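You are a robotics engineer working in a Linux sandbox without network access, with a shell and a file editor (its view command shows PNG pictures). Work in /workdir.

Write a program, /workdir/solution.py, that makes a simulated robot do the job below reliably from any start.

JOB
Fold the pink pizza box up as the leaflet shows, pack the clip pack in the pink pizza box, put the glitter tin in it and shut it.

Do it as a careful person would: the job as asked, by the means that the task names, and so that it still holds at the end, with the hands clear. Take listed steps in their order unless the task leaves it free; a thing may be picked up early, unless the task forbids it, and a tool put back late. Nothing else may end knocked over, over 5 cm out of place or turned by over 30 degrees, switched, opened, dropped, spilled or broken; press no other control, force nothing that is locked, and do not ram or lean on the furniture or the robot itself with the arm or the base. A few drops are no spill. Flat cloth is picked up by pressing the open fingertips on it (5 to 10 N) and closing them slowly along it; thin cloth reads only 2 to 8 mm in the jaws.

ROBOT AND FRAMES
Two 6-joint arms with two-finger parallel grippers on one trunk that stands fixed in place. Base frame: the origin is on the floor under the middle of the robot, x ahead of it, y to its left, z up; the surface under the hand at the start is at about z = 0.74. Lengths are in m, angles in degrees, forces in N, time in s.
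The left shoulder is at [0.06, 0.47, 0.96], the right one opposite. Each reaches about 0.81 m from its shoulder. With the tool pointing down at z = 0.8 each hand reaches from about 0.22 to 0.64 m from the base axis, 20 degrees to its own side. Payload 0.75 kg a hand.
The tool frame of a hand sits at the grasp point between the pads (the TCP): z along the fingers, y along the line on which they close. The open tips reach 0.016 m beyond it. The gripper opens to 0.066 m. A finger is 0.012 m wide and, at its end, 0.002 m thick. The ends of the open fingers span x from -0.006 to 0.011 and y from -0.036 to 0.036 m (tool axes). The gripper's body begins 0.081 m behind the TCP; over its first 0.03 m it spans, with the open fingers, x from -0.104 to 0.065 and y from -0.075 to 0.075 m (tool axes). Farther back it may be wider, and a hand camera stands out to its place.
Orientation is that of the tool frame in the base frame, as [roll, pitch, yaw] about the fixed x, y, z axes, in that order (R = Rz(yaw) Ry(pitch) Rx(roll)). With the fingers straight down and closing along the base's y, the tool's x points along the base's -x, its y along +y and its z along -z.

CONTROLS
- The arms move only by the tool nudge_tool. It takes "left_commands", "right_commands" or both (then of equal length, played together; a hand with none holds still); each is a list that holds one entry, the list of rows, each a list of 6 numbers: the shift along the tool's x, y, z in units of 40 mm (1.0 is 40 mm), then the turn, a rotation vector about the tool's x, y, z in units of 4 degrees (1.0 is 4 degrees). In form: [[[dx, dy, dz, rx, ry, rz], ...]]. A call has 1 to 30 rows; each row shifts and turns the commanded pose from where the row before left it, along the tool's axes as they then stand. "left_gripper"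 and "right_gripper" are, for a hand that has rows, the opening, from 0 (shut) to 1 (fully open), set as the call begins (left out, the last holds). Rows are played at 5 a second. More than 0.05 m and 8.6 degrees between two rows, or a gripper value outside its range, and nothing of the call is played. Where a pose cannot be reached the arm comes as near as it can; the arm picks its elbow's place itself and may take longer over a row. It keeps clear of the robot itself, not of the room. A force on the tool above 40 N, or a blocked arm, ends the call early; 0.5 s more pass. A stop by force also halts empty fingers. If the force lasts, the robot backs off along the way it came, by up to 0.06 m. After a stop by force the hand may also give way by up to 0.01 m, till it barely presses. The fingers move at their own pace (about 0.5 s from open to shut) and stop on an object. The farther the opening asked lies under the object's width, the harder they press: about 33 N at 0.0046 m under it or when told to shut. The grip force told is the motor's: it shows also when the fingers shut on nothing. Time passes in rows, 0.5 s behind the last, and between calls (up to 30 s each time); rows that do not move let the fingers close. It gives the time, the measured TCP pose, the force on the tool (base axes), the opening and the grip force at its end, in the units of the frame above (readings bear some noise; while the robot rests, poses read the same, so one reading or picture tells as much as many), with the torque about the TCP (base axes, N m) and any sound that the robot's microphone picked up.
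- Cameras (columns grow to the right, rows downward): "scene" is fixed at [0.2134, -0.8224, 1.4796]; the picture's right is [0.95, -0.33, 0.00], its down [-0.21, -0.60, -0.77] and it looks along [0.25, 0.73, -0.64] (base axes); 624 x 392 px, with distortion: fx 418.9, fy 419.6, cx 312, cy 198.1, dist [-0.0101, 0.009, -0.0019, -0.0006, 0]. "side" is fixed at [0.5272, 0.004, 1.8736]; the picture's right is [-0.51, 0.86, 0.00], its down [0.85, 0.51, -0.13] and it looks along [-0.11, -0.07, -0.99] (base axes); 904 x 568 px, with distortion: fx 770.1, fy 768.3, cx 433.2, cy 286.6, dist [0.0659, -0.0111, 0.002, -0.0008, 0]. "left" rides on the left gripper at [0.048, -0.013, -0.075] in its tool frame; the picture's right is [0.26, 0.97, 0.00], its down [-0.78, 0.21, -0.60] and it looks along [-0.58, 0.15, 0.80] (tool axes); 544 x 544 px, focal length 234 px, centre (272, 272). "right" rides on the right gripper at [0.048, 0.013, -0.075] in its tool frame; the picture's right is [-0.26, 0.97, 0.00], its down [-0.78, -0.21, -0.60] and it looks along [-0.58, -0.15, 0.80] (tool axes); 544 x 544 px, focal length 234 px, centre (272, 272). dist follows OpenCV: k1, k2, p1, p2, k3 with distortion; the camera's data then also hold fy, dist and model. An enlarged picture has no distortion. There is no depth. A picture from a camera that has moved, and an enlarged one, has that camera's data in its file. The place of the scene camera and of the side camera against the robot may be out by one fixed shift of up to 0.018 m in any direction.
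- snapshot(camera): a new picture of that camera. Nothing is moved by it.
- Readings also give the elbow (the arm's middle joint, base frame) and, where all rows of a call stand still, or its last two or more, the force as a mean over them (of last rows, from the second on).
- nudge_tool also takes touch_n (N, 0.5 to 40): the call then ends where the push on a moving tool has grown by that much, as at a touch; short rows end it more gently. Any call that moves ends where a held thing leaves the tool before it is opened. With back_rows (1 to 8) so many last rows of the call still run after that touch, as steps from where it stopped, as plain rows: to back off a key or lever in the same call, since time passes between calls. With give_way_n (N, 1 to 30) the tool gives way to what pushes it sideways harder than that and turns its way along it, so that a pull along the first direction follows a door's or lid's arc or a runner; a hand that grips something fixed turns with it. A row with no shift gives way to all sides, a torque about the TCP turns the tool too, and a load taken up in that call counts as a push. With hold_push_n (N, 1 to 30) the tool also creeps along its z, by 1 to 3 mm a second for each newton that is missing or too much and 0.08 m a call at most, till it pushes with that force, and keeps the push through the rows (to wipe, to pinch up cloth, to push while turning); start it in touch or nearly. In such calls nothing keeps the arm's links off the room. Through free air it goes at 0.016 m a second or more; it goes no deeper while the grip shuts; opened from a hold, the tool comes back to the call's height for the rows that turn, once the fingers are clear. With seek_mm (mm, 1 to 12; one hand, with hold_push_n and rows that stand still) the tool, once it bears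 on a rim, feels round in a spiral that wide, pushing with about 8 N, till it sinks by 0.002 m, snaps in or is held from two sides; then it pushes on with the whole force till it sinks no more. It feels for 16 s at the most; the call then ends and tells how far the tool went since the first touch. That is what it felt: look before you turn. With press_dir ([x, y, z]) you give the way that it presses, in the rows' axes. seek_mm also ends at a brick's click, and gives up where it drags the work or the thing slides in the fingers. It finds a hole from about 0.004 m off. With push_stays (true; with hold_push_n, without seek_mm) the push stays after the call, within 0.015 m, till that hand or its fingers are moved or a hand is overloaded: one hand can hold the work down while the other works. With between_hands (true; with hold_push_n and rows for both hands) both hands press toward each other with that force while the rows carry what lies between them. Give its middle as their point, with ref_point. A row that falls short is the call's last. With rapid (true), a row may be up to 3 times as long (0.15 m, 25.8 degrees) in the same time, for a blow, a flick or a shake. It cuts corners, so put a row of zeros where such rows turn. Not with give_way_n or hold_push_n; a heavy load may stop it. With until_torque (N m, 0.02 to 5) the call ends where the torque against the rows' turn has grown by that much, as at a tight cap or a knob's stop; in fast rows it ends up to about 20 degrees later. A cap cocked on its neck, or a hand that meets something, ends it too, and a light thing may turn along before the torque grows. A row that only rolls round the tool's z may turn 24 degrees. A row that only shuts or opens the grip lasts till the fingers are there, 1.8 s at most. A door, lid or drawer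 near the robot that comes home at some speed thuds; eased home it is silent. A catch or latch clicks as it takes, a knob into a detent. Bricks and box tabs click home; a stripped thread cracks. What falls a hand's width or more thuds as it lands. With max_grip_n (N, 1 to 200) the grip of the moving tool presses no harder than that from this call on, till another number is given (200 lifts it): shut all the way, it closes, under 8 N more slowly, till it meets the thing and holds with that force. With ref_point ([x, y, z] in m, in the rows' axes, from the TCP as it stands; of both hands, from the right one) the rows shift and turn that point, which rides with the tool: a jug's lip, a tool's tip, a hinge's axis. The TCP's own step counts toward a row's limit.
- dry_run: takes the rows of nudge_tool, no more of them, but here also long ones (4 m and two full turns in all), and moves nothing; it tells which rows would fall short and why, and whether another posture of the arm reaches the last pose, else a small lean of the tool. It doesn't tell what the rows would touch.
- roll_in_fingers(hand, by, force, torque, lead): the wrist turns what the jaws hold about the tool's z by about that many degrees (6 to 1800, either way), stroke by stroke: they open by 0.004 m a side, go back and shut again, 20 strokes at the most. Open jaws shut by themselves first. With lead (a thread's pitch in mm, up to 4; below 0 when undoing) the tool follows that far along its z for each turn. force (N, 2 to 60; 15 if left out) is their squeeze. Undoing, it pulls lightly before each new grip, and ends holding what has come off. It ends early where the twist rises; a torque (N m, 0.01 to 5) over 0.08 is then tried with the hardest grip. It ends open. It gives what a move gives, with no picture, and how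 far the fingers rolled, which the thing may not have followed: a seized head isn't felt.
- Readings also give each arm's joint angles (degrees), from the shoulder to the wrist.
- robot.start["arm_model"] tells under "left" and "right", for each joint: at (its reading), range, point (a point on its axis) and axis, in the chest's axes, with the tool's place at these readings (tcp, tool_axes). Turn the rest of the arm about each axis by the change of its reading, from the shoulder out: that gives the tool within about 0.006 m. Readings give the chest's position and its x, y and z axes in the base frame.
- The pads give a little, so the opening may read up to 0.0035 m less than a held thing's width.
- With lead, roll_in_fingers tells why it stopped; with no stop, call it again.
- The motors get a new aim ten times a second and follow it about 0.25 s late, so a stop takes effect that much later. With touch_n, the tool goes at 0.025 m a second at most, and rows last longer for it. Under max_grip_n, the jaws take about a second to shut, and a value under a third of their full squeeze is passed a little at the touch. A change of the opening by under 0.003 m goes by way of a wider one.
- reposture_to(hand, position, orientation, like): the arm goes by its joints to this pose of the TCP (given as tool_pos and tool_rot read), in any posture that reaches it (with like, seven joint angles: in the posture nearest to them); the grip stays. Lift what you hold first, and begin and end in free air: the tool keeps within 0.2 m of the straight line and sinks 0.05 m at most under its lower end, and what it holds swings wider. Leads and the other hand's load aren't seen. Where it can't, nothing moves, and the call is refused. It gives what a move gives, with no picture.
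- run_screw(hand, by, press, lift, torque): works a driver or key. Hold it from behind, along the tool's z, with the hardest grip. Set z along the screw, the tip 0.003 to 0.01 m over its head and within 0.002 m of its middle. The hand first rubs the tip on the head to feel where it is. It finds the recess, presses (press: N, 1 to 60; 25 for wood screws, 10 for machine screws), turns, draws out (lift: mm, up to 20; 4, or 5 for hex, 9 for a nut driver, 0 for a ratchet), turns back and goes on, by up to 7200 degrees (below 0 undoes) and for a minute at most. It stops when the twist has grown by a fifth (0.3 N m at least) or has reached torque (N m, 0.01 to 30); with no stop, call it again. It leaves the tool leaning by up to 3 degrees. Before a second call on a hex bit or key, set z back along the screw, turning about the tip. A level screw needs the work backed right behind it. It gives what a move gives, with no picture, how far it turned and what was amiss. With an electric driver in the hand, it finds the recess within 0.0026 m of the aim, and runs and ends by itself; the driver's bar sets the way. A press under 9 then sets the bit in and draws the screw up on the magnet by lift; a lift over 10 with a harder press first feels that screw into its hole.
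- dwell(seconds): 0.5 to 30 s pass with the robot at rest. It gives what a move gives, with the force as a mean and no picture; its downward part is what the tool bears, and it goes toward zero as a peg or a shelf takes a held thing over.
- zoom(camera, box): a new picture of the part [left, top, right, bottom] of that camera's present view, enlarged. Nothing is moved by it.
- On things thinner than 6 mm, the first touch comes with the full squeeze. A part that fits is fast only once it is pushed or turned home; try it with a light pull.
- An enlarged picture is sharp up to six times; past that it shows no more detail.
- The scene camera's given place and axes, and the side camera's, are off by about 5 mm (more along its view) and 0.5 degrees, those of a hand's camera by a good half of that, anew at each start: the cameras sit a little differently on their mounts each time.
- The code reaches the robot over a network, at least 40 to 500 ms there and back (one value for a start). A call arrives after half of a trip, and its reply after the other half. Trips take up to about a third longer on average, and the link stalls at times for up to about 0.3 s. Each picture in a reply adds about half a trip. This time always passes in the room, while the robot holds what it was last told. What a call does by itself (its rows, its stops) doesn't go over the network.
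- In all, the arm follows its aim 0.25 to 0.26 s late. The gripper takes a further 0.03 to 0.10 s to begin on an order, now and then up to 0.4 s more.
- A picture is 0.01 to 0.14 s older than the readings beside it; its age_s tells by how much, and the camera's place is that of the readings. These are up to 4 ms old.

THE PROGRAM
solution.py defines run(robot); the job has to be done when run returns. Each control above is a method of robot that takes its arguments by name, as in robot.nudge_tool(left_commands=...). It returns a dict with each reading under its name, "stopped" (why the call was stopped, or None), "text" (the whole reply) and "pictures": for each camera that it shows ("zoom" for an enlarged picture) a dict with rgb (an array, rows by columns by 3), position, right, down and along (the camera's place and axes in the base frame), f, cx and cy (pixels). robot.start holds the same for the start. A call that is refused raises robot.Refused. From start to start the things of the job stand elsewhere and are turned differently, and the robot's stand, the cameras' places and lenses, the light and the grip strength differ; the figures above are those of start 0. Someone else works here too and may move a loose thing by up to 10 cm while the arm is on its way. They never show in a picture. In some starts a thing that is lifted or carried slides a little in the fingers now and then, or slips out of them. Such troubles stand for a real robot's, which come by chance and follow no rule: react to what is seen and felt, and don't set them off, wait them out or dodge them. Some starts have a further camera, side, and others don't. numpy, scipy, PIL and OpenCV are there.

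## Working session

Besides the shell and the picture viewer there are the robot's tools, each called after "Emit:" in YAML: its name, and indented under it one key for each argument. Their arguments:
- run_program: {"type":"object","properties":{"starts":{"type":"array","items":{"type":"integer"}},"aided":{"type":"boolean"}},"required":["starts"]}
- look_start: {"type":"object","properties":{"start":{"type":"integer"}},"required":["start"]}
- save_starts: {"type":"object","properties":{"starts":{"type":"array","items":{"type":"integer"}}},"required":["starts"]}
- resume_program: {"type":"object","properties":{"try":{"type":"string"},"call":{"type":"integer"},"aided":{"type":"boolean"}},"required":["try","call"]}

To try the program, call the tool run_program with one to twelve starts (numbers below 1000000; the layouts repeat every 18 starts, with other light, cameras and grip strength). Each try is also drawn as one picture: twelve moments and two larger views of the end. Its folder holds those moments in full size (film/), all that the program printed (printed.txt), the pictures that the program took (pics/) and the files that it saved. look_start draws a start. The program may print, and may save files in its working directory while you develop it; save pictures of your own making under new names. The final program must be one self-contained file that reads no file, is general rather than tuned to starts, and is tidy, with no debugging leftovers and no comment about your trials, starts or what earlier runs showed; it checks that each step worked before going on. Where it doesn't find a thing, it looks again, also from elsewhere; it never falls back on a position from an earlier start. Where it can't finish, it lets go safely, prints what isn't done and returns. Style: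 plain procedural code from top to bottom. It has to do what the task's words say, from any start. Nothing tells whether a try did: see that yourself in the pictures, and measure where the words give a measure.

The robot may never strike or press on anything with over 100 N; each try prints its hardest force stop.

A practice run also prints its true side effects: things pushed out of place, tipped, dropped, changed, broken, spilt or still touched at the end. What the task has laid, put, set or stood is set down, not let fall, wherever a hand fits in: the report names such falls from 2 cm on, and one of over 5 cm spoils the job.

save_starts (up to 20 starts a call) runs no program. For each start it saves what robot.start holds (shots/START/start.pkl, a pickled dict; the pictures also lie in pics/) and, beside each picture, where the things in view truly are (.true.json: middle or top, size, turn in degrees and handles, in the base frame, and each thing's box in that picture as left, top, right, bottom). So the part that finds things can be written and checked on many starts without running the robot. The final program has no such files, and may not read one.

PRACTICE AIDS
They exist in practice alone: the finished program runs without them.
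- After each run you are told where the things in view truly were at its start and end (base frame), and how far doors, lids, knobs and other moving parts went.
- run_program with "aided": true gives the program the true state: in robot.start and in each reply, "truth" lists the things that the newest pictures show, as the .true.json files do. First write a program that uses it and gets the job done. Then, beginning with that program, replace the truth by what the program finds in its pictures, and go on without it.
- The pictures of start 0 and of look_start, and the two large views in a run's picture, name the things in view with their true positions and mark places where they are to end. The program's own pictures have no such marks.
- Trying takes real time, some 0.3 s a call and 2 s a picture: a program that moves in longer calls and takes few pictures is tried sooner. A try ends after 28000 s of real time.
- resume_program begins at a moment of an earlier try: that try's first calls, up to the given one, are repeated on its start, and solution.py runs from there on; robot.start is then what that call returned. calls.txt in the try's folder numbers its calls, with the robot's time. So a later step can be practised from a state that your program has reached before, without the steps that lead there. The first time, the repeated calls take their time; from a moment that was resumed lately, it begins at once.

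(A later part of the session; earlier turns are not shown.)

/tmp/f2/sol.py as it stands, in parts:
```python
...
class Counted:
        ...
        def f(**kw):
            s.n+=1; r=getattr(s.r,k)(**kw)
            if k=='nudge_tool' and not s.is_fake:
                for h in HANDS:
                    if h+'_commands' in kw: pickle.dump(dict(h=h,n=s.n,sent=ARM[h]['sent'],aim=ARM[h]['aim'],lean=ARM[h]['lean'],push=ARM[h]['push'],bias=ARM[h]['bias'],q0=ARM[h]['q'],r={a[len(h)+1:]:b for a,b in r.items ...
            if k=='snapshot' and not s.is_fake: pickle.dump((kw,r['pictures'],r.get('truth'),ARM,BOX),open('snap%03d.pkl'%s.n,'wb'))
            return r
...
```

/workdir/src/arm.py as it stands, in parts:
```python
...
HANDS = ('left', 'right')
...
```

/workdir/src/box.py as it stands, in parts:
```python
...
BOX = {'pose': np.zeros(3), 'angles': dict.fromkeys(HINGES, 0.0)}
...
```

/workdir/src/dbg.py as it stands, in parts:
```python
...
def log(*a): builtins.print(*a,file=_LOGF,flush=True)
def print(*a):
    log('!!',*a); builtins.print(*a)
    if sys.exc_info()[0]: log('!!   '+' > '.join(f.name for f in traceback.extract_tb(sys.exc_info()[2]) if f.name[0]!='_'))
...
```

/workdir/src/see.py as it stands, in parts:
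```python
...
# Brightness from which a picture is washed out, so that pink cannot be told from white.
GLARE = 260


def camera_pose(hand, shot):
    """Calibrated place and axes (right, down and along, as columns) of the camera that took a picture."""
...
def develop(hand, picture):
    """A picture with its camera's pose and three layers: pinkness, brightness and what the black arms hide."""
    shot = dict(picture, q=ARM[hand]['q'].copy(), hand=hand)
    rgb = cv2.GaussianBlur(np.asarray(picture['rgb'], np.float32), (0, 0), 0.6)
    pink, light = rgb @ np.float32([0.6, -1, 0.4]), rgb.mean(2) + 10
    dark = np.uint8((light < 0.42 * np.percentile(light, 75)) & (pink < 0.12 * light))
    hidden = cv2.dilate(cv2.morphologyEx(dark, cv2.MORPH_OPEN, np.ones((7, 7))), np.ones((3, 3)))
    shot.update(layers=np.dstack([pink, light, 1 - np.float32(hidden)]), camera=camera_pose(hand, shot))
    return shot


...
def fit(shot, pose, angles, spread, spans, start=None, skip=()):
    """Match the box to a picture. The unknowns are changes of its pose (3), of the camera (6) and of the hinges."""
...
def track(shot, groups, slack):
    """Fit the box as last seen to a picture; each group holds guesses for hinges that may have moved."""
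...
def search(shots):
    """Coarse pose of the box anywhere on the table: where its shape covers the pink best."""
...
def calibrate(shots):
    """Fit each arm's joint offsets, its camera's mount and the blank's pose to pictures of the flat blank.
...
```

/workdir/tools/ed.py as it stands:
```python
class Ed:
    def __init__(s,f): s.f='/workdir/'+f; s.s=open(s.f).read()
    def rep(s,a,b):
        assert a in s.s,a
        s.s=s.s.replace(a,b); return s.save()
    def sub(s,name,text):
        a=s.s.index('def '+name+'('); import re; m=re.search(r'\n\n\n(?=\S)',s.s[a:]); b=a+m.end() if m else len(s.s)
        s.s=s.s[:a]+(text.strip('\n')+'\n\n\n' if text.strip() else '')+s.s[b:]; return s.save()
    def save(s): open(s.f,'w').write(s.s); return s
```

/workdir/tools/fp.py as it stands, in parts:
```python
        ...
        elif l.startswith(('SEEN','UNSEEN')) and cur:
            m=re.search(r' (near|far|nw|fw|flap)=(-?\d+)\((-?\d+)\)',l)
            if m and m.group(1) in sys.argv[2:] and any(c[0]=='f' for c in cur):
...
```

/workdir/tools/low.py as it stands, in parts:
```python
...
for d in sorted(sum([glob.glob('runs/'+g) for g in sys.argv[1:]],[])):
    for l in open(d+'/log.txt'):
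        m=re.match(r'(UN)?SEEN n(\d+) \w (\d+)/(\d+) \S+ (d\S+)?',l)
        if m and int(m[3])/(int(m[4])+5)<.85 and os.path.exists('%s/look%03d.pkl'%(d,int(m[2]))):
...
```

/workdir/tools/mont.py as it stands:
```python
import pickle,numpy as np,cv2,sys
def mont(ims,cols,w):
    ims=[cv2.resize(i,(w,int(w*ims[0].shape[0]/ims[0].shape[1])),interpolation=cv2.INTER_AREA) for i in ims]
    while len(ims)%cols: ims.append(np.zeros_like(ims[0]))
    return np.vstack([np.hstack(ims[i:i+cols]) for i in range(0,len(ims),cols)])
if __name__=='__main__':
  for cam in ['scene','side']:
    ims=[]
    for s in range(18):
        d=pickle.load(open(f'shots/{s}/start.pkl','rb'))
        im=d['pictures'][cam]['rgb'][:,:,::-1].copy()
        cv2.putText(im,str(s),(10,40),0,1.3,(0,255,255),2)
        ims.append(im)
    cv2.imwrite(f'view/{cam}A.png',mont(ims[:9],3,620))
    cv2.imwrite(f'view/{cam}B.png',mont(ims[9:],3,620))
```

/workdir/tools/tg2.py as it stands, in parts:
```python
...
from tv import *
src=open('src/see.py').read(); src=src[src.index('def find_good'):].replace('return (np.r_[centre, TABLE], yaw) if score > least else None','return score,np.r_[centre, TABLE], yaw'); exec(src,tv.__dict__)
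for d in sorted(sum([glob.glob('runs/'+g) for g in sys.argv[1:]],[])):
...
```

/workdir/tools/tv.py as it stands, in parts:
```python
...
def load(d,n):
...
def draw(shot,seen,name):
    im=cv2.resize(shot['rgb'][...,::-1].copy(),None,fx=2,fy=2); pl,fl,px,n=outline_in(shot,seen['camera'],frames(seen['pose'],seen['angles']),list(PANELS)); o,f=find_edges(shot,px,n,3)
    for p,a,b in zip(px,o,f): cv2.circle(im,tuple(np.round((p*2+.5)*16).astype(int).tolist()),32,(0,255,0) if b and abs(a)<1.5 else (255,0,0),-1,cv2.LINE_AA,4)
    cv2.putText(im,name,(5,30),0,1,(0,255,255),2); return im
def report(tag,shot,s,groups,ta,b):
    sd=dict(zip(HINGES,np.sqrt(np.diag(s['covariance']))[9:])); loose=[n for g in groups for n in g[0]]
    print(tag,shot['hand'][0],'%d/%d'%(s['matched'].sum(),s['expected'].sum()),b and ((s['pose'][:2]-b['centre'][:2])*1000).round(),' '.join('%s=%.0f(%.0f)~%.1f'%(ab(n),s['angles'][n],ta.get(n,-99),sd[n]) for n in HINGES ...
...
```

```bash
cd /workdir && python3 tools/tv.py runs/042_start222 276 278 332; cat tools/tv.py | head -40
```

```text
222 276 r 242/250 [-1.  3.] fbe=108(87)~8.0
222 278 r 201/244 [-2.  3.] fbe=-37(87)~3.1
222 332 r 221/258 [-1.  3.] fbe=95(95)~0.8
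"""tools/tv.py RUNDIR n [n...] : redo the look of these snaps with the present src and draw it -> view/a.png (env G=groups expr)"""
import pickle,glob,sys,os,time,json
W='/workdir/'
for f in ('arm','box','see','moves','job'): exec(open(W+'src/%s.py'%f).read())
SH={'right side':'near','left side':'far','right front ear':'near front ear','left front ear':'far front ear','right back ear':'near back ear','left back ear':'far back ear','front wall':'front','wall top':'top','inner wall':'inner','back wall':'back','lid':'lid','right lid wing':'near wing','left lid wing':'far wing','lid flap':'flap'}
ab=lambda k: k if ' ' not in k else ''.join(w[0] for w in k.split())
_J={}
def load(d,n):
    kw,pics,truth,A,B=pickle.load(open('%s/snap%03d.pkl'%(d,n),'rb')); h=kw['camera']; p=pics[h]
    if 'rgb' not in p:
        if d not in _J: _J[d]=[(f,json.load(open(f))) for f in sorted(glob.glob(d+'/pics/*.json')) if not f.endswith('.true.json')]
        f=min((np.linalg.norm(np.array(j['position'])-p['position'])+np.linalg.norm(np.array(j['along'])-p['along'])+1e-7*abs(int(os.path.basename(f).split('_')[0])-n),f) for f,j in _J[d] if h in os.path.basename(f))[1]
        p['rgb']=cv2.imread(f[:-5]+'.png')[...,::-1].copy(); p['file']=f[:-5]+'.png'
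    ARM.update(A); BOX['pose']=B['pose']; BOX['angles']={**dict.fromkeys(HINGES,0.),**B['angles']}
    truth=truth or []
    ta={SH[t['name'][15:]]:t['now'] for t in truth if 'now' in t and t['name'][15:] in SH}; b=[x for x in truth if x['name']=='pink pizza box']
    lf='%s/look%03d.pkl'%(d,n); groups,slack=pickle.load(open(lf,'rb')) if os.path.exists(lf) else ([],.005)
    if os.environ.get('G'): groups=eval(os.environ['G'])
    return develop(h,p),groups,slack,ta,(b[0] if b else None),truth
def draw(shot,seen,name):
    im=cv2.resize(shot['rgb'][...,::-1].copy(),None,fx=2,fy=2); pl,fl,px,n=outline_in(shot,seen['camera'],frames(seen['pose'],seen['angles']),list(PANELS)); o,f=find_edges(shot,px,n,3)
    for p,a,b in zip(px,o,f): cv2.circle(im,tuple(np.round((p*2+.5)*16).astype(int).tolist()),32,(0,255,0) if b and abs(a)<1.5 else (255,0,0),-1,cv2.LINE_AA,4)
    cv2.putText(im,name,(5,30),0,1,(0,255,255),2); return im
def report(tag,shot,s,groups,ta,b):
    sd=dict(zip(HINGES,np.sqrt(np.diag(s['covariance']))[9:])); loose=[n for g in groups for n in g[0]]
    print(tag,shot['hand'][0],'%d/%d'%(s['matched'].sum(),s['expected'].sum()),b and ((s['pose'][:2]-b['centre'][:2])*1000).round(),' '.join('%s=%.0f(%.0f)~%.1f'%(ab(n),s['angles'][n],ta.get(n,-99),sd[n]) for n in HINGES if n in loose or abs(s['angles'][n]-ta.get(n,s['angles'][n]))>4))
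if __name__=='__main__':
    ims=[]; d=None
    for a in sys.argv[1:]:
        if not a.isdigit(): d=a; continue
        shot,groups,slack,ta,b,_=load(d,int(a)); s=track(shot,groups,slack); report(d[-3:]+' '+a,shot,s,groups,ta,b); ims.append(draw(shot,s,d[-3:]+' '+a))
    sys.path.insert(0,W+'tools'); from mont import mont; c=1 if len(ims)<2 else 2 if len(ims)<5 else 3; cv2.imwrite(W+'view/a.png',mont(ims,c,[0,900,700,500][c]))
```

View /workdir/view/a.png

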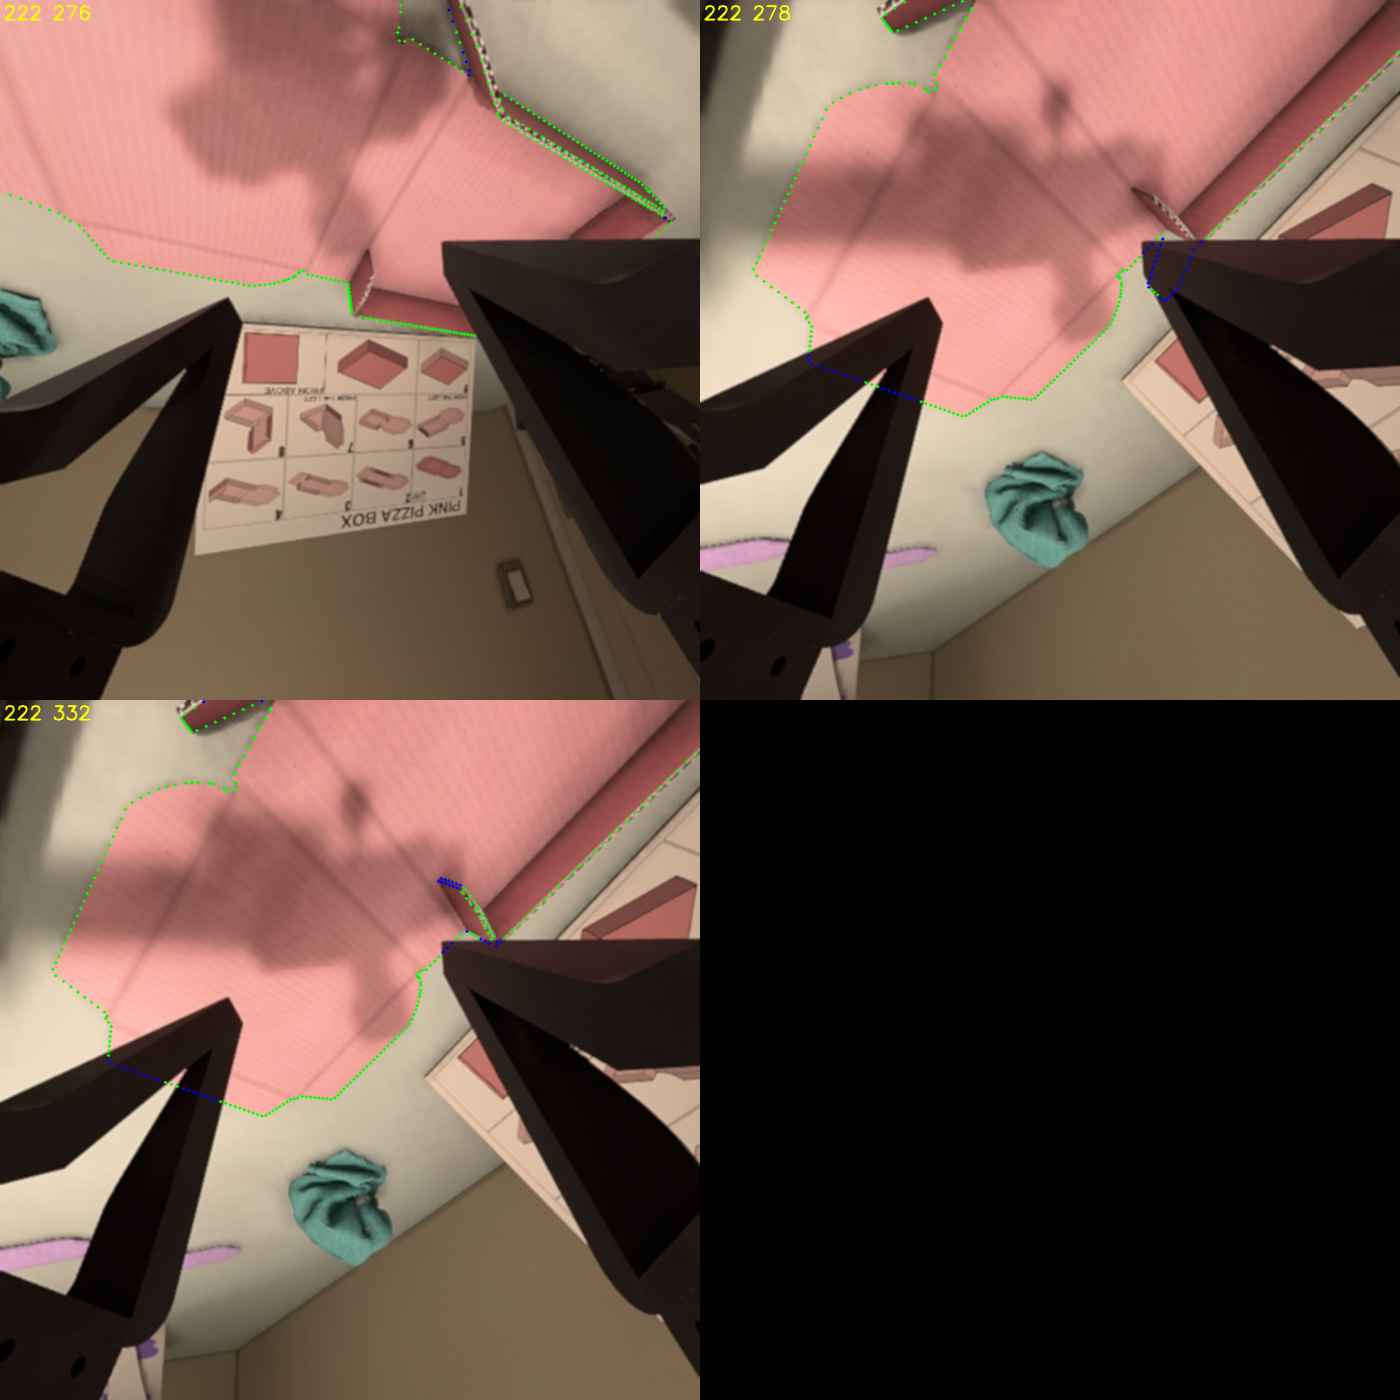

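```bash
cd /workdir && cat tools/cal.py; cat > /tmp/c225.py <<'E'
import sys; sys.path.insert(0,'/workdir/tools')
from tv import *
from mont import mont
d=sys.argv[1]
ns=sorted(int(f[-7:-4]) for f in glob.glob(d+'/snap*.pkl'))[:12]
shots=[load(d,n)[0] for n in ns]
BOX['pose']=np.array([.38,-.1,0]); BOX['pose']=search(shots); print(BOX['pose'])
spread=np.r_[[1e-6] * 3, [0.02] * 3, [0.1] * 3, [1e-3] * 14]; ims=[]
for n,shot in zip(ns,shots):
    seen = fit(shot, BOX['pose'], BOX['angles'], spread, (45, 30, 20, 12, 8, 5, 3, 3))
    t='%s %d %d/%d'%(shot['hand'][0],n,seen['matched'].sum(),seen['expected'].sum()); print(t); ims.append(draw(shot,seen,t))
cv2.imwrite('/workdir/view/a.png',mont(ims,4,400))
E
python3 /tmp/c225.py runs/042_start225
```

```text
"""tools/cal.py RUNDIR... : redo search+calibrate offline from a run's first 12 snaps"""
import sys; sys.path.insert(0,'/workdir/tools')
from tv import *
for d in sys.argv[1:]:
    ns=sorted(int(f[-7:-4]) for f in glob.glob(d+'/snap*.pkl'))[:12]; shots=[]
    for n in ns:
        s,_,_,_,b,_=load(d,n); shots.append(s)
    BOX['pose']=np.array([.38,-.1,0]); BOX['pose']=search(shots); p0=BOX['pose'].copy(); calibrate(shots); k=calibrate(shots)
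    print(d[-3:],k,(p0*[1000,1000,57.3]).round(),(BOX['pose']*[1000,1000,57.3]).round(),b and (b['centre'][:2],b['yaw']%360-180),flush=True)
[ 0.326     -0.158     -0.4712389]
l 5 200/204
r 6 71/126
l 9 193/242
r 10 70/103
l 13 140/142
r 14 23/78
l 17 147/150
r 18 56/80
l 21 105/114
r 22 141/167
l 25 84/92
r 26 146/203
```

View /workdir/view/a.png

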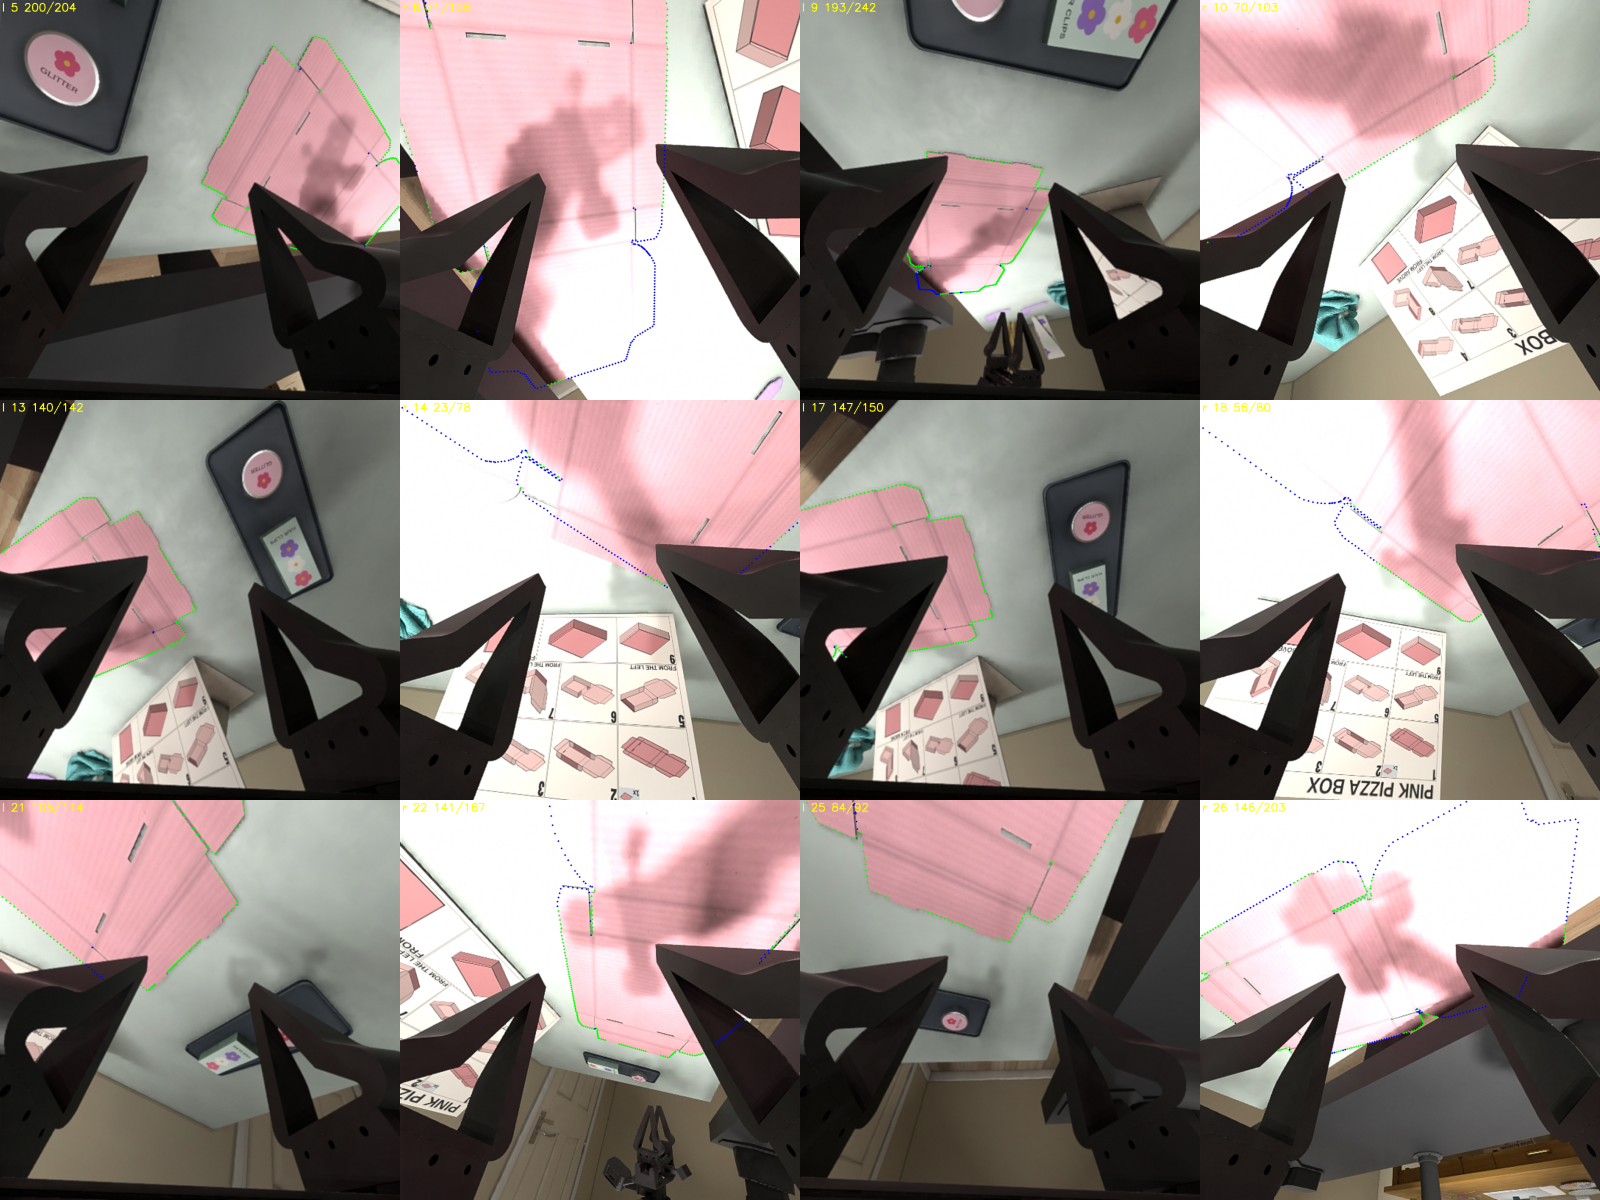

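```bash
cd /workdir && cp src/see.py /tmp/see_old.py && python3 - <<'E'
import sys; sys.path.insert(0,'tools')
from ed import Ed
e=Ed('src/see.py')
e.rep("""    dark = np.uint8((light < 0.42 * np.percentile(light, 75)) & (pink < 0.12 * light))
    hidden = cv2.dilate(cv2.morphologyEx(dark, cv2.MORPH_OPEN, np.ones((7, 7))), np.ones((3, 3)))
""","""    dark = light < 0.42 * np.percentile(light, 75)
    FINGERS[hand] = FINGERS[hand] & dark
    arms = np.uint8(FINGERS[hand] | dark & (pink < 0.12 * light))
    hidden = cv2.dilate(cv2.morphologyEx(arms, cv2.MORPH_OPEN, np.ones((7, 7))), np.ones((3, 3)))
""")
e.rep("""GLARE = 260
""","""GLARE = 260
# Where each camera sees its own open fingers: the pixels that were dark in all its pictures.
FINGERS = dict.fromkeys(HANDS, True)
""")
E
cat > tools/all.py <<'E'
"""tools/all.py RUNDIR... : replay all snaps in order with the present src; print looks that differ from the log / from the truth"""
import sys,re; sys.path.insert(0,'/workdir/tools')
from tv import *
for d in sys.argv[1:]:
    FINGERS.update(left=True,right=True); logs={int(m[2]):(m,l) for l in open(d+'/log.txt') for m in [re.match(r'(UN)?SEEN n(\d+) \w (\d+)/(\d+) ',l)] if m}
    ns=sorted(int(f[-7:-4]) for f in glob.glob(d+'/snap*.pkl')); shots=[]; so=sn=k=0
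    for n in ns:
        shot,groups,slack,ta,b,_=load(d,n)
        if len(shots)<12:
            shots.append(shot)
            if len(shots)==12:
                BOX['pose']=np.array([.38,-.1,0]); BOX['pose']=search(shots); calibrate(shots); print(d[-3:],'CAL',calibrate(shots),[l.split()[1] for l in open(d+'/log.txt') if l.startswith('CAL')][:2],flush=True)
        if n in logs:
            m,l=logs[n]; old=int(m[3])/(int(m[4])+5)
            if old>.87 and not m[1]: continue
            s=track(shot,groups,slack); so+=old; sn+=s['share']; k+=1
            loose=[x for g in groups for x in g[0]]; err=max([0]+[abs(s['angles'][x]-ta[x]) for x in loose[:1] if x in ta])
            olderr=max([0]+[abs(int(a)-int(c)) for a,c in re.findall(r'=(-?\d+)\((-?\d+)\)',l)[:1]])
            if max(err,olderr if loose else 0)>5 or s['share']<.7 or old<.7: print('OLD',l.strip()[:110]); report('NEW',shot,s,groups,ta,b); sys.stdout.flush()
    print(d[-3:],k,'share %.2f -> %.2f'%(so/max(k,1),sn/max(k,1)),flush=True)
E
(OMP_NUM_THREADS=1 timeout 560 python3 tools/all.py runs/042_start22[2345] runs/042_start229 > /tmp/a1.txt 2>&1 &) ; OMP_NUM_THREADS=1 timeout 560 python3 tools/all.py runs/042_start22[0167] runs/042_start23* > /tmp/a2.txt 2>&1; sleep 5; cat /tmp/a1.txt /tmp/a2.txt
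```

```text
222 CAL 5 ['5', '5']
OLD SEEN n150 r 99/109 P417,-187,-2 d-1,3 ffe=-1(-9) near=78(77) nfe=-6(-0)~8 nbe=0(-0) 1.3s
NEW r 99/109 [-1.  3.] ffe=-1(-9)~0.4 near=78(77)~1.1 nfe=-6(-0)~8.0 nbe=0(-0)~1.1
OLD SEEN n164 r 189/214 P428,-184,1 d-1,4 ffe=-1(-9) near=89(89) nfe=-27(-28) nbe=-27(-28) 4.1s
NEW r 190/212 [-1.  4.] ffe=-1(-9)~0.4 near=89(89)~0.4 nfe=-27(-28)~0.8 nbe=-27(-28)~1.0
OLD SEEN n170 l 181/225 P426,-183,1 d-1,3 ffe=-1(-9) nfe=-28(-28) 5.6s
NEW l 177/194 [-1.  3.] ffe=-1(-9)~0.4 nfe=-28(-28)~0.6
OLD SEEN n176 l 169/194 P404,-188,-3 d-1,3 ffe=-1(-9) nfe=-28(-28) 5.9s
NEW l 165/180 [-1.  3.] ffe=-1(-9)~0.4 nfe=-28(-28)~0.8
OLD SEEN n184 l 189/217 P404,-190,-3 d0,3 ffe=-1(-9) nfe=89(88) 1.0s
NEW l 190/202 [0. 3.] ffe=-1(-9)~0.4 nfe=89(88)~1.1
OLD UNSEEN n276 r 242/250 P360,-99,-1 d-1,3 fbe=108(87)~8 1.0s
NEW r 242/250 [-1.  3.] fbe=108(87)~8.0
OLD SEEN n278 r 201/244 P360,-100,-1 d-2,3 fbe=-37(87)~3 4.8s
NEW r 216/238 [-2.  3.] fbe=87(87)~0.8
OLD UNSEEN n293 r 252/254 P361,-101,-1 d-1,3 fbe=108(86)~8 1.2s
NEW r 252/254 [-1.  3.] fbe=108(86)~8.0
OLD SEEN n295 r 203/242 P360,-102,-1 d-1,3 fbe=-39(86)~3 5.8s
NEW r 217/237 [-1.  3.] fbe=87(86)~0.8
OLD UNSEEN n303 r 248/250 P361,-102,-1 d-0,3 fbe=102(90)~8 1.2s
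NEW r 248/250 [-0.  3.] fbe=102(90)~8.0
OLD SEEN n305 r 204/245 P361,-102,-1 d-1,3 fbe=-38(90) 5.5s
NEW r 218/238 [-1.  3.] fbe=91(90)~0.8
OLD UNSEEN n320 r 246/250 P361,-104,-2 d-1,3 fbe=108(90)~8 1.2s
NEW r 246/250 [-1.  3.] fbe=108(90)~8.0
OLD SEEN n322 r 201/243 P361,-104,-2 d-2,3 fbe=-38(90) 5.6s
NEW r 216/235 [-2.  3.] fbe=91(90)~0.8
OLD UNSEEN n330 r 246/252 P361,-104,-2 d-1,2 fbe=108(95)~8 1.2s
NEW r 246/252 [-1.  2.] fbe=108(95)~8.0
OLD UNSEEN n407 r 148/159 P358,-103,-1 d-2,2 fw=7(1)~5 0.9s
NEW r 147/159 [-2.  2.] fw=7(1)~4.9
222 30 share 0.85 -> 0.88
223 CAL 6 ['5', '6']
OLD SEEN n321 r 246/283 P367,-97,-0 d5,3 fbe=-6 nbe=-0(-25) 0.9s
NEW r 245/283 [5. 3.] fbe=-6(-99)~2.1 nbe=-0(-25)~0.4
OLD UNSEEN n329 r 246/288 P367,-96,-0 d5,3 fbe=109~8 nbe=-0(-25) 5.2s
NEW r 246/288 [5. 3.] fbe=109(-99)~7.9 nbe=-0(-25)~0.4
OLD UNSEEN n405 r 134/146 P349,-104,-3 d4,2 fw=6(0)~5 0.9s
NEW r 134/146 [4. 2.] fw=6(0)~4.8
OLD SEEN n476 r 72/86 P366,-102,1 d4,2 flap=22(17)~3 3.2s
NEW r 72/86 [4. 2.] flap=22(17)~2.6
223 13 share 0.83 -> 0.83
224 CAL 6 ['4', '6']
OLD UNSEEN n287 r 246/281 P365,-99,-0 d3,-1 fbe=102(87)~8 nbe=-0(-26) 1.0s
NEW r 246/281 [ 3. -1.] fbe=102(87)~8.0 nbe=-0(-26)~0.4
224 5 share 0.84 -> 0.90
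225 CAL 3 ['2', '2']
OLD SEEN n294 r 189/236 P362,-99,-1 d4,6 fbe=-10 nbe=-2(-11) 4.1s
NEW r 187/225 [4. 6.] fbe=-10(-99)~2.2 nbe=-2(-11)~0.4
OLD UNSEEN n302 r 202/256 P362,-99,-1 d4,6 fbe=90(83)~8 nbe=-2(-11) 4.5s
NEW r 201/247 [4. 6.] fbe=102(83)~7.9 nbe=-2(-11)~0.4
OLD UNSEEN n440 r 40/65 P385,-98,1 d20,9  1.7s
NEW r 40/61 [20.  9.] 
OLD UNSEEN n452 r 38/50 P372,-102,4 d6,5 flap=21(18)~4 3.4s
NEW r 38/38 [6. 5.] flap=21(18)~3.7
225 14 share 0.79 -> 0.84
229 CAL 6 ['5', '6']
OLD UNSEEN n293 r 245/280 P365,-98,-1 d6,-0 fbe=108(87)~8 nbe=-0(-37) 0.8s
NEW r 245/280 [ 6. -0.] fbe=108(87)~8.0 nbe=-0(-37)~0.4
OLD UNSEEN n395 r 143/146 P350,-102,-3 d4,-1 fw=6(1)~5 0.8s
NEW r 143/146 [ 4. -1.] fw=6(1)~4.8
229 10 share 0.87 -> 0.90
220 CAL 6 ['6', '6']
OLD UNSEEN n42 r 207/223 P376,-163,20 d3,0 far=-8(17)~5 0.8s
NEW r 206/219 [3. 0.] far=-7(17)~4.8
OLD SEEN n170 l 192/235 P405,-189,-3 d5,1 ffe=-1(-11) nfe=-26(-26) 5.8s
NEW l 192/235 [5. 1.] ffe=-1(-11)~0.4 nfe=-26(-26)~0.4
OLD SEEN n178 l 219/267 P406,-190,-3 d5,1 ffe=-1(-11) nfe=91(90) 5.5s
NEW l 219/267 [5. 1.] ffe=-1(-11)~0.4 nfe=91(90)~1.3
220 6 share 0.86 -> 0.86
221 CAL 6 ['6', '6']
OLD SEEN n164 r 121/136 P427,-181,-0 d4,-0 ffe=-1(-10) near=82(82) nfe=-6(-5)~8 nbe=-6(-5) 1.2s
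NEW r 121/136 [ 4. -0.] ffe=-1(-10)~0.4 near=82(82)~0.5 nfe=-6(-5)~8.0 nbe=-6(-5)~0.7
OLD SEEN n198 l 244/280 P402,-192,-4 d3,-1 ffe=-1(-10) nfe=89(88) 1.1s
NEW l 243/279 [ 3. -1.] ffe=-1(-10)~0.4 nfe=89(88)~1.1
OLD UNSEEN n285 r 260/261 P364,-98,-0 d4,0 fbe=108(84)~8 0.9s
NEW r 260/261 [4. 0.] fbe=108(84)~7.9
221 5 share 0.85 -> 0.88
226 CAL 6 ['6', '6']
OLD SEEN n128 r 110/142 P418,-183,-2 d2,-0 ffe=-1(-14) near=40(40) nfe=0(0) nbe=-60(0)~8 6.7s
NEW r 108/140 [ 2. -0.] ffe=-1(-14)~0.4 near=40(40)~1.3 nfe=0(0)~1.1 nbe=-60(0)~8.0
OLD SEEN n140 r 95/109 P427,-180,-0 d0,-0 ffe=-1(-14) near=75(74) nfe=-6(-1)~8 nbe=0(-1) 7.4s
NEW r 95/109 [ 0. -0.] ffe=-1(-14)~0.4 near=75(74)~1.1 nfe=-6(-1)~8.0 nbe=0(-1)~0.9
OLD SEEN n154 r 119/132 P438,-176,2 d1,-1 ffe=-1(-14) near=83(82) nfe=-6(-8)~8 nbe=-8(-8) 4.0s
NEW r 119/131 [ 1. -1.] ffe=-1(-14)~0.4 near=83(82)~0.5 nfe=-6(-8)~8.0 nbe=-8(-8)~0.7
OLD SEEN n174 l 203/235 P447,-174,5 d2,0 ffe=-1(-14) nfe=-33(-32) 6.1s
NEW l 200/220 [2. 0.] ffe=-1(-14)~0.4 nfe=-33(-32)~0.7
OLD SEEN n181 l 196/230 P401,-190,-3 d2,-0 ffe=-1(-14) nfe=-32(-32) 5.4s
NEW l 197/216 [ 2. -0.] ffe=-1(-14)~0.4 nfe=-32(-32)~0.6
OLD SEEN n189 l 218/257 P401,-191,-3 d1,-0 ffe=-1(-14) nfe=91(90) 4.8s
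NEW l 216/244 [ 1. -0.] ffe=-1(-14)~0.4 nfe=91(90)~1.2
OLD SEEN n423 r 116/171 P366,-101,1 d0,0 fw=90(91) 2.9s
NEW r 115/138 [0. 0.] fw=90(91)~1.1
226 24 share 0.83 -> 0.87
227 CAL 6 ['6', '6']
OLD SEEN n262 r 242/288 P364,-98,0 d-4,3 fbe=-3 nbe=-1(-18) 5.0s
NEW r 241/277 [-4.  3.] fbe=-2(-99)~2.0 nbe=-1(-18)~0.4
OLD UNSEEN n270 r 250/294 P364,-98,-0 d-4,3 fbe=108(87)~8 nbe=-1(-18) 4.7s
NEW r 248/284 [-4.  3.] fbe=108(87)~8.0 nbe=-1(-18)~0.4
227 14 share 0.84 -> 0.91
230 CAL 6 ['5', '6']
OLD UNSEEN n276 r 271/281 P365,-100,-1 d3,1 fbe=102(87)~8 0.9s
NEW r 272/274 [3. 1.] fbe=102(87)~8.0
OLD UNSEEN n365 r 208/270 P423,-90,2 d3,1 nw=101(79)~7 4.7s
NEW r 208/270 [3. 1.] nw=101(79)~7.0
230 11 share 0.86 -> 0.91
231 CAL 6 ['6', '6']
OLD UNSEEN n146 r 65/100 P331,-194,-4 d-2,1 far=55(67)~4 ffe=-5(0) fbe=0(0) nbe=-10(-25) 5.7s
NEW r 65/100 [-2.  1.] far=55(67)~3.8 ffe=-5(0)~2.0 fbe=0(0)~1.6 nbe=-10(-25)~2.0
OLD UNSEEN n148 r 85/120 P333,-195,-3 d1,-1 far=54(67)~4 ffe=-6(0) fbe=5(0)~5 nbe=-10(-25) 6.4s
NEW r 84/103 [ 1. -1.] far=53(67)~4.4 ffe=-6(0)~1.9 fbe=5(0)~5.1 nbe=-10(-25)~2.0
OLD UNSEEN n298 r 245/278 P364,-99,-1 d8,1 fbe=108(85)~8 nbe=-11(-25) 0.8s
NEW r 245/278 [8. 1.] fbe=108(85)~8.0 nbe=-11(-25)~2.0
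OLD UNSEEN n361 r 234/297 P419,-93,1 d8,3 nw=108(92)~7 4.7s
NEW r 234/297 [8. 3.] nw=108(92)~7.0
231 14 share 0.82 -> 0.84
```

```bash
cd /workdir && awk '/^CP find_blank/{f=1} /^CP side_walls/{f=0} f' runs/042_start231/log.txt | sed -n '55,140p' | cut -c1-150; python3 tools/tv.py runs/042_start231 146 148
```

```text
stroke n81 t143 r -75,-63,11 e-14,-3,5 F-11,-11,32 w15.5 near=147 nbe=-22 nfe=-22 B436,-92,-10
ease_off n82 t144 r -74,-63,10 e-10,-3,-1 F-7,-9,15 w17.6 nbe=-27 nfe=-27 B436,-92,-10
ease_off n83 t146 r -92,-61,17 e-4,-1,-3 F3,4,3 w65.7 near=84 nbe=-9 nfe=-9 B436,-92,-10
ease_off n84 t148 r -95,-60,53 e-3,0,-1 F1,4,-2 w65.8  B436,-92,-10
rise n85 t149 r -93,-61,128 e-2,-1,-2 F0,0,-2 w65.8  B436,-92,-10
SEEN n86 r 146/165 P444,-90,-9 d8,1 near=84(84) nfe=-6(-9)~8 nbe=-10(-9) 1.2s
bear n87 t153 r -86,-60,16 e-3,-0,0 F1,1,0 w65.8  B436,-92,-10
bear n88 t155 r -87,-62,2 e-4,-2,-1 F-0,-2,18 w65.7  B436,-92,-10
stroke n89 t156 r -80,-62,2 e-1,-2,-1 F0,-0,20 w49.9 near=85 B436,-92,-10
stroke n90 t158 r -70,-62,16 e-3,-2,-3 F-1,-1,22 w36.3 near=130 B436,-92,-10
stroke n91 t160 r -67,-62,12 e-8,-2,0 F-4,-3,27 w24.0 near=147 nbe=-26 nfe=-26 B436,-92,-10
CUT n92 row 2 (right hand): the force on the tool passed its limit at 40 N (the re
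stroke n93 t162 l -3,184,6 e6,9,-1 F5,-0,15 w66.0 near=153 nbe=-50 nfe=-50 B437,-92,-10
stroke n93 t162 r -71,-61,14 e-1,1,2 F-2,-3,9 w6.5  B437,-92,-10
ease_off n94 t163 r -68,-61,11 e-15,-1,3 F-14,-14,26 w10.6 near=156 nbe=-55 nfe=-54 B438,-91,-9
CUT n95 row 1 (right hand): the force on the tool passed its limit at 48 N (the re
ease_off n96 t165 l -0,188,6 e8,13,-1 F2,6,19 w65.7 near=127 nbe=-25 nfe=-25 B447,-88,-7
ease_off n96 t165 r -66,-57,19 e-1,-0,0 F-1,-1,3 w21.1  B447,-88,-7
ease_off n97 t167 r -84,-61,50 e-0,-1,-5 F2,3,-2 w65.8 near=90 B448,-88,-7
rise n98 t168 r -83,-62,124 e1,-2,-6 F0,0,-1 w65.8  B448,-88,-7
SEEN n99 r 178/203 P455,-85,-7 d8,2 near=90(90) nfe=-25(-25) nbe=-48(-25)~8 1.3s
rise n100 t172 l -16,167,105 e-4,-3,-5 F-1,0,-1 w65.8  B445,-89,-7
TIGHT right hold_wall 1 room 3 ease 1.00
hold_wall n102 t175 r -103,-37,32 e-1,-2,-0 F-1,-2,2 w49.8  B445,-89,-7
hold_wall n103 t177 r -102,-36,31 e-1,-1,-1 F-2,-2,1 w1.8  B449,-90,-7
hold_wall n104 t179 r -180,-161,31 e0,1,-1 F2,2,-2 w1.8  B352,-192,0
hold_wall n105 t180 r -102,-34,31 e-0,1,-1 F2,2,-2 w1.8  B352,-192,0
release n106 t182 r -102,-35,31 e-0,0,-1 F2,2,-2 w65.9  B352,-192,0
release n107 t183 r -101,-53,61 e0,-0,-1 F2,2,-2 w65.9  B352,-192,0
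rise n108 t184 r -103,-53,109 e-1,-0,-1 F0,0,-2 w65.9  B352,-192,0
stand_on n110 t187 l -2,185,6 e-2,-0,-1 F-3,3,4 w65.8  B352,-193,0
stand_on n111 t188 l -2,184,6 e-2,-1,-0 F-4,6,19 w65.8  B352,-193,0
stand_on n112 t189 l -2,184,5 e-2,-1,-1 F-3,4,23 w65.8  B352,-193,0
rise n113 t190 r -103,-55,128 e-1,-2,-2 F-0,-0,-2 w65.9  B352,-193,0
SEEN n115 r 160/164 P360,-191,1 d8,1 nbe=-10(-25) 0.3s
bear n116 t194 r 121,-61,15 e-1,-1,-0 F0,-0,2 w65.9  B352,-193,0
bear n117 t196 r 121,-61,1 e-2,-1,-2 F1,-0,20 w65.9  B352,-193,0
first_stroke n118 t198 r 121,-61,1 e-0,-1,-2 F11,1,33 w57.6  B352,-193,0
first_stroke n119 t200 r 116,-61,18 e1,-1,-1 F5,-1,36 w54.4 far=42 B352,-193,0
ease_off n120 t202 r 111,-62,16 e-3,-2,-4 F1,1,-2 w46.3 far=17 B351,-193,0
ease_off n121 t203 r 117,-63,13 e-6,-3,-4 F-7,-5,17 w65.9  B350,-193,0
ease_off n122 t205 r 123,-61,52 e-1,-1,-2 F-3,-1,-0 w66.0  B350,-193,0
rise n123 t206 r 123,-61,127 e-1,-1,-3 F0,-0,-3 w66.0  B350,-193,0
SEEN n124 r 175/180 P357,-192,0 d8,1 far=14(17) nbe=-10(-25) 0.7s
bear n125 t209 r 123,-60,14 e-1,0,-1 F1,1,1 w66.0  B350,-193,0
bear n126 t211 r 122,-60,1 e-2,-0,-2 F0,0,20 w66.0  B350,-193,0
stroke n127 t212 r 118,-60,1 e-2,-0,-2 F1,0,22 w58.2  B350,-193,0
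stroke n128 t215 r 113,-60,19 e2,0,-1 F8,3,17 w45.9 far=64 B348,-194,-1
CUT n129 row 1 (right hand): the held thing left the tool; the commanded pose is no
ease_off n130 t217 l -0,185,6 e-3,-2,-1 F1,-4,14 w65.8 far=56 B343,-196,-2
ease_off n130 t217 r 110,-64,20 e0,0,0 F-0,-1,-1 w44.6  B343,-196,-2
ease_off n131 t218 r 123,-59,20 e2,1,1 F-2,-1,1 w65.9 far=31 B342,-195,-2
ease_off n132 t220 r 126,-60,53 e2,0,-1 F-3,-2,1 w65.9  B342,-195,-2
rise n133 t221 r 125,-60,129 e1,0,-1 F0,-0,-2 w65.9  B342,-195,-2
SEEN n134 r 103/109 P351,-194,-2 d9,1 far=31(31) nbe=-10(-25) 0.6s
bear n135 t224 r 119,-59,16 e1,1,1 F1,0,1 w65.9  B342,-195,-2
bear n136 t226 r 117,-60,1 e-1,0,-2 F-1,-2,21 w65.9  B342,-195,-2
stroke n137 t228 r 112,-60,1 e-3,0,-2 F-1,-0,21 w55.2  B342,-195,-2
stroke n138 t230 r 106,-61,16 e5,-1,-1 F8,2,18 w36.3 far=80 B338,-195,-3
stroke n139 t232 r 99,-62,11 e5,-2,-0 F6,2,17 w18.3 far=106 B338,-195,-4
stroke n140 t233 r 93,-62,5 e5,-2,-1 F5,0,19 w2.0 far=128 B337,-195,-4
ease_off n141 t234 r 90,-63,5 e4,-3,-1 F6,3,1 w3.1 far=124 B335,-195,-4
ease_off n142 t234 r 99,-63,13 e-1,-3,-2 F-2,-2,4 w34.0 far=78 B332,-195,-5
ease_off n143 t236 r 115,-61,16 e-0,-1,-3 F-3,-2,11 w65.6 far=67 B333,-195,-5
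ease_off n144 t238 r 120,-59,54 e1,1,0 F-3,-2,1 w66.3  B333,-195,-5
rise n145 t239 r 119,-58,129 e1,2,-1 F0,-0,-3 w66.3  B333,-195,-5
UNSEEN n146 r 65/100 P331,-194,-4 d-2,1 far=55(67)~4 ffe=-5(0) fbe=0(0) nbe=-10(-25) 5.7s
UNSEEN n148 r 85/120 P333,-195,-3 d1,-1 far=54(67)~4 ffe=-6(0) fbe=5(0)~5 nbe=-10(-25) 6.4s
SEEN n150 r 108/118 P339,-194,-4 d7,1 far=66(67) ffe=-48(0)~8 fbe=-0(0) nbe=-10(-25) 3.8s
bear n152 t264 r 96,-60,14 e-0,0,-1 F0,1,1 w66.3  B333,-195,-5
bear n153 t266 r 95,-61,1 e-2,-1,-2 F-1,-0,24 w66.3  B333,-195,-5
stroke n154 t267 r 88,-61,1 e-5,-1,-2 F-1,-1,20 w51.1 far=71 B333,-195,-5
stroke n155 t269 r 79,-59,17 e-3,1,-3 F-2,-1,23 w40.9 far=116 B333,-195,-5
stroke n156 t270 r 76,-59,13 e-0,1,-2 F1,0,19 w25.5 far=135 B333,-195,-5
stroke n157 t272 r 77,-59,13 e6,1,3 F6,1,22 w19.6 far=140 fbe=-5 ffe=-5 B333,-195,-5
stroke n158 t273 r 77,-60,13 e11,0,7 F9,2,23 w14.7 far=142 fbe=-11 ffe=-11 B332,-195,-5
ease_off n159 t274 r 75,-60,14 e6,-0,4 F6,3,6 w12.5 fbe=-13 ffe=-12 B330,-195,-6
ease_off n160 t276 r 78,-61,15 e-2,-1,-2 F-2,-3,6 w40.7 far=108 fbe=1 ffe=1 B329,-195,-6
ease_off n161 t277 r 92,-62,20 e-2,-2,-0 F-2,-0,1 w65.9 far=80 B328,-195,-6
ease_off n162 t279 r 96,-60,53 e-0,-0,-1 F-2,-1,1 w65.9  B328,-195,-6
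rise n163 t280 r 96,-60,128 e-1,-0,-2 F-1,1,-2 w65.9  B328,-195,-6
SEEN n164 r 109/109 P336,-193,-6 d9,1 far=80(80) ffe=0(1) fbe=1(1) nbe=-10(-25) 1.2s
bear n165 t284 r 84,-61,14 e-1,-1,-1 F-0,-0,1 w65.9  B328,-195,-6
bear n166 t285 r 84,-61,1 e-1,-1,-1 F-1,-2,20 w66.0  B328,-195,-6
stroke n167 t287 r 78,-62,1 e-3,-2,-2 F-1,-2,24 w53.1  B328,-195,-6
stroke n168 t290 r 69,-61,16 e0,-1,-2 F5,2,19 w37.5 far=128 fbe=-1 ffe=-1 B329,-195,-6
231 146 r 65/100 [-2.  1.] far=56(67)~3.8 ffe=-5(0)~1.9 fbe=0(0)~1.6 nbe=-10(-25)~2.0
231 148 r 84/103 [ 1. -1.] far=53(67)~4.4 ffe=-6(0)~1.9 fbe=5(0)~5.1 nbe=-10(-25)~2.0
```

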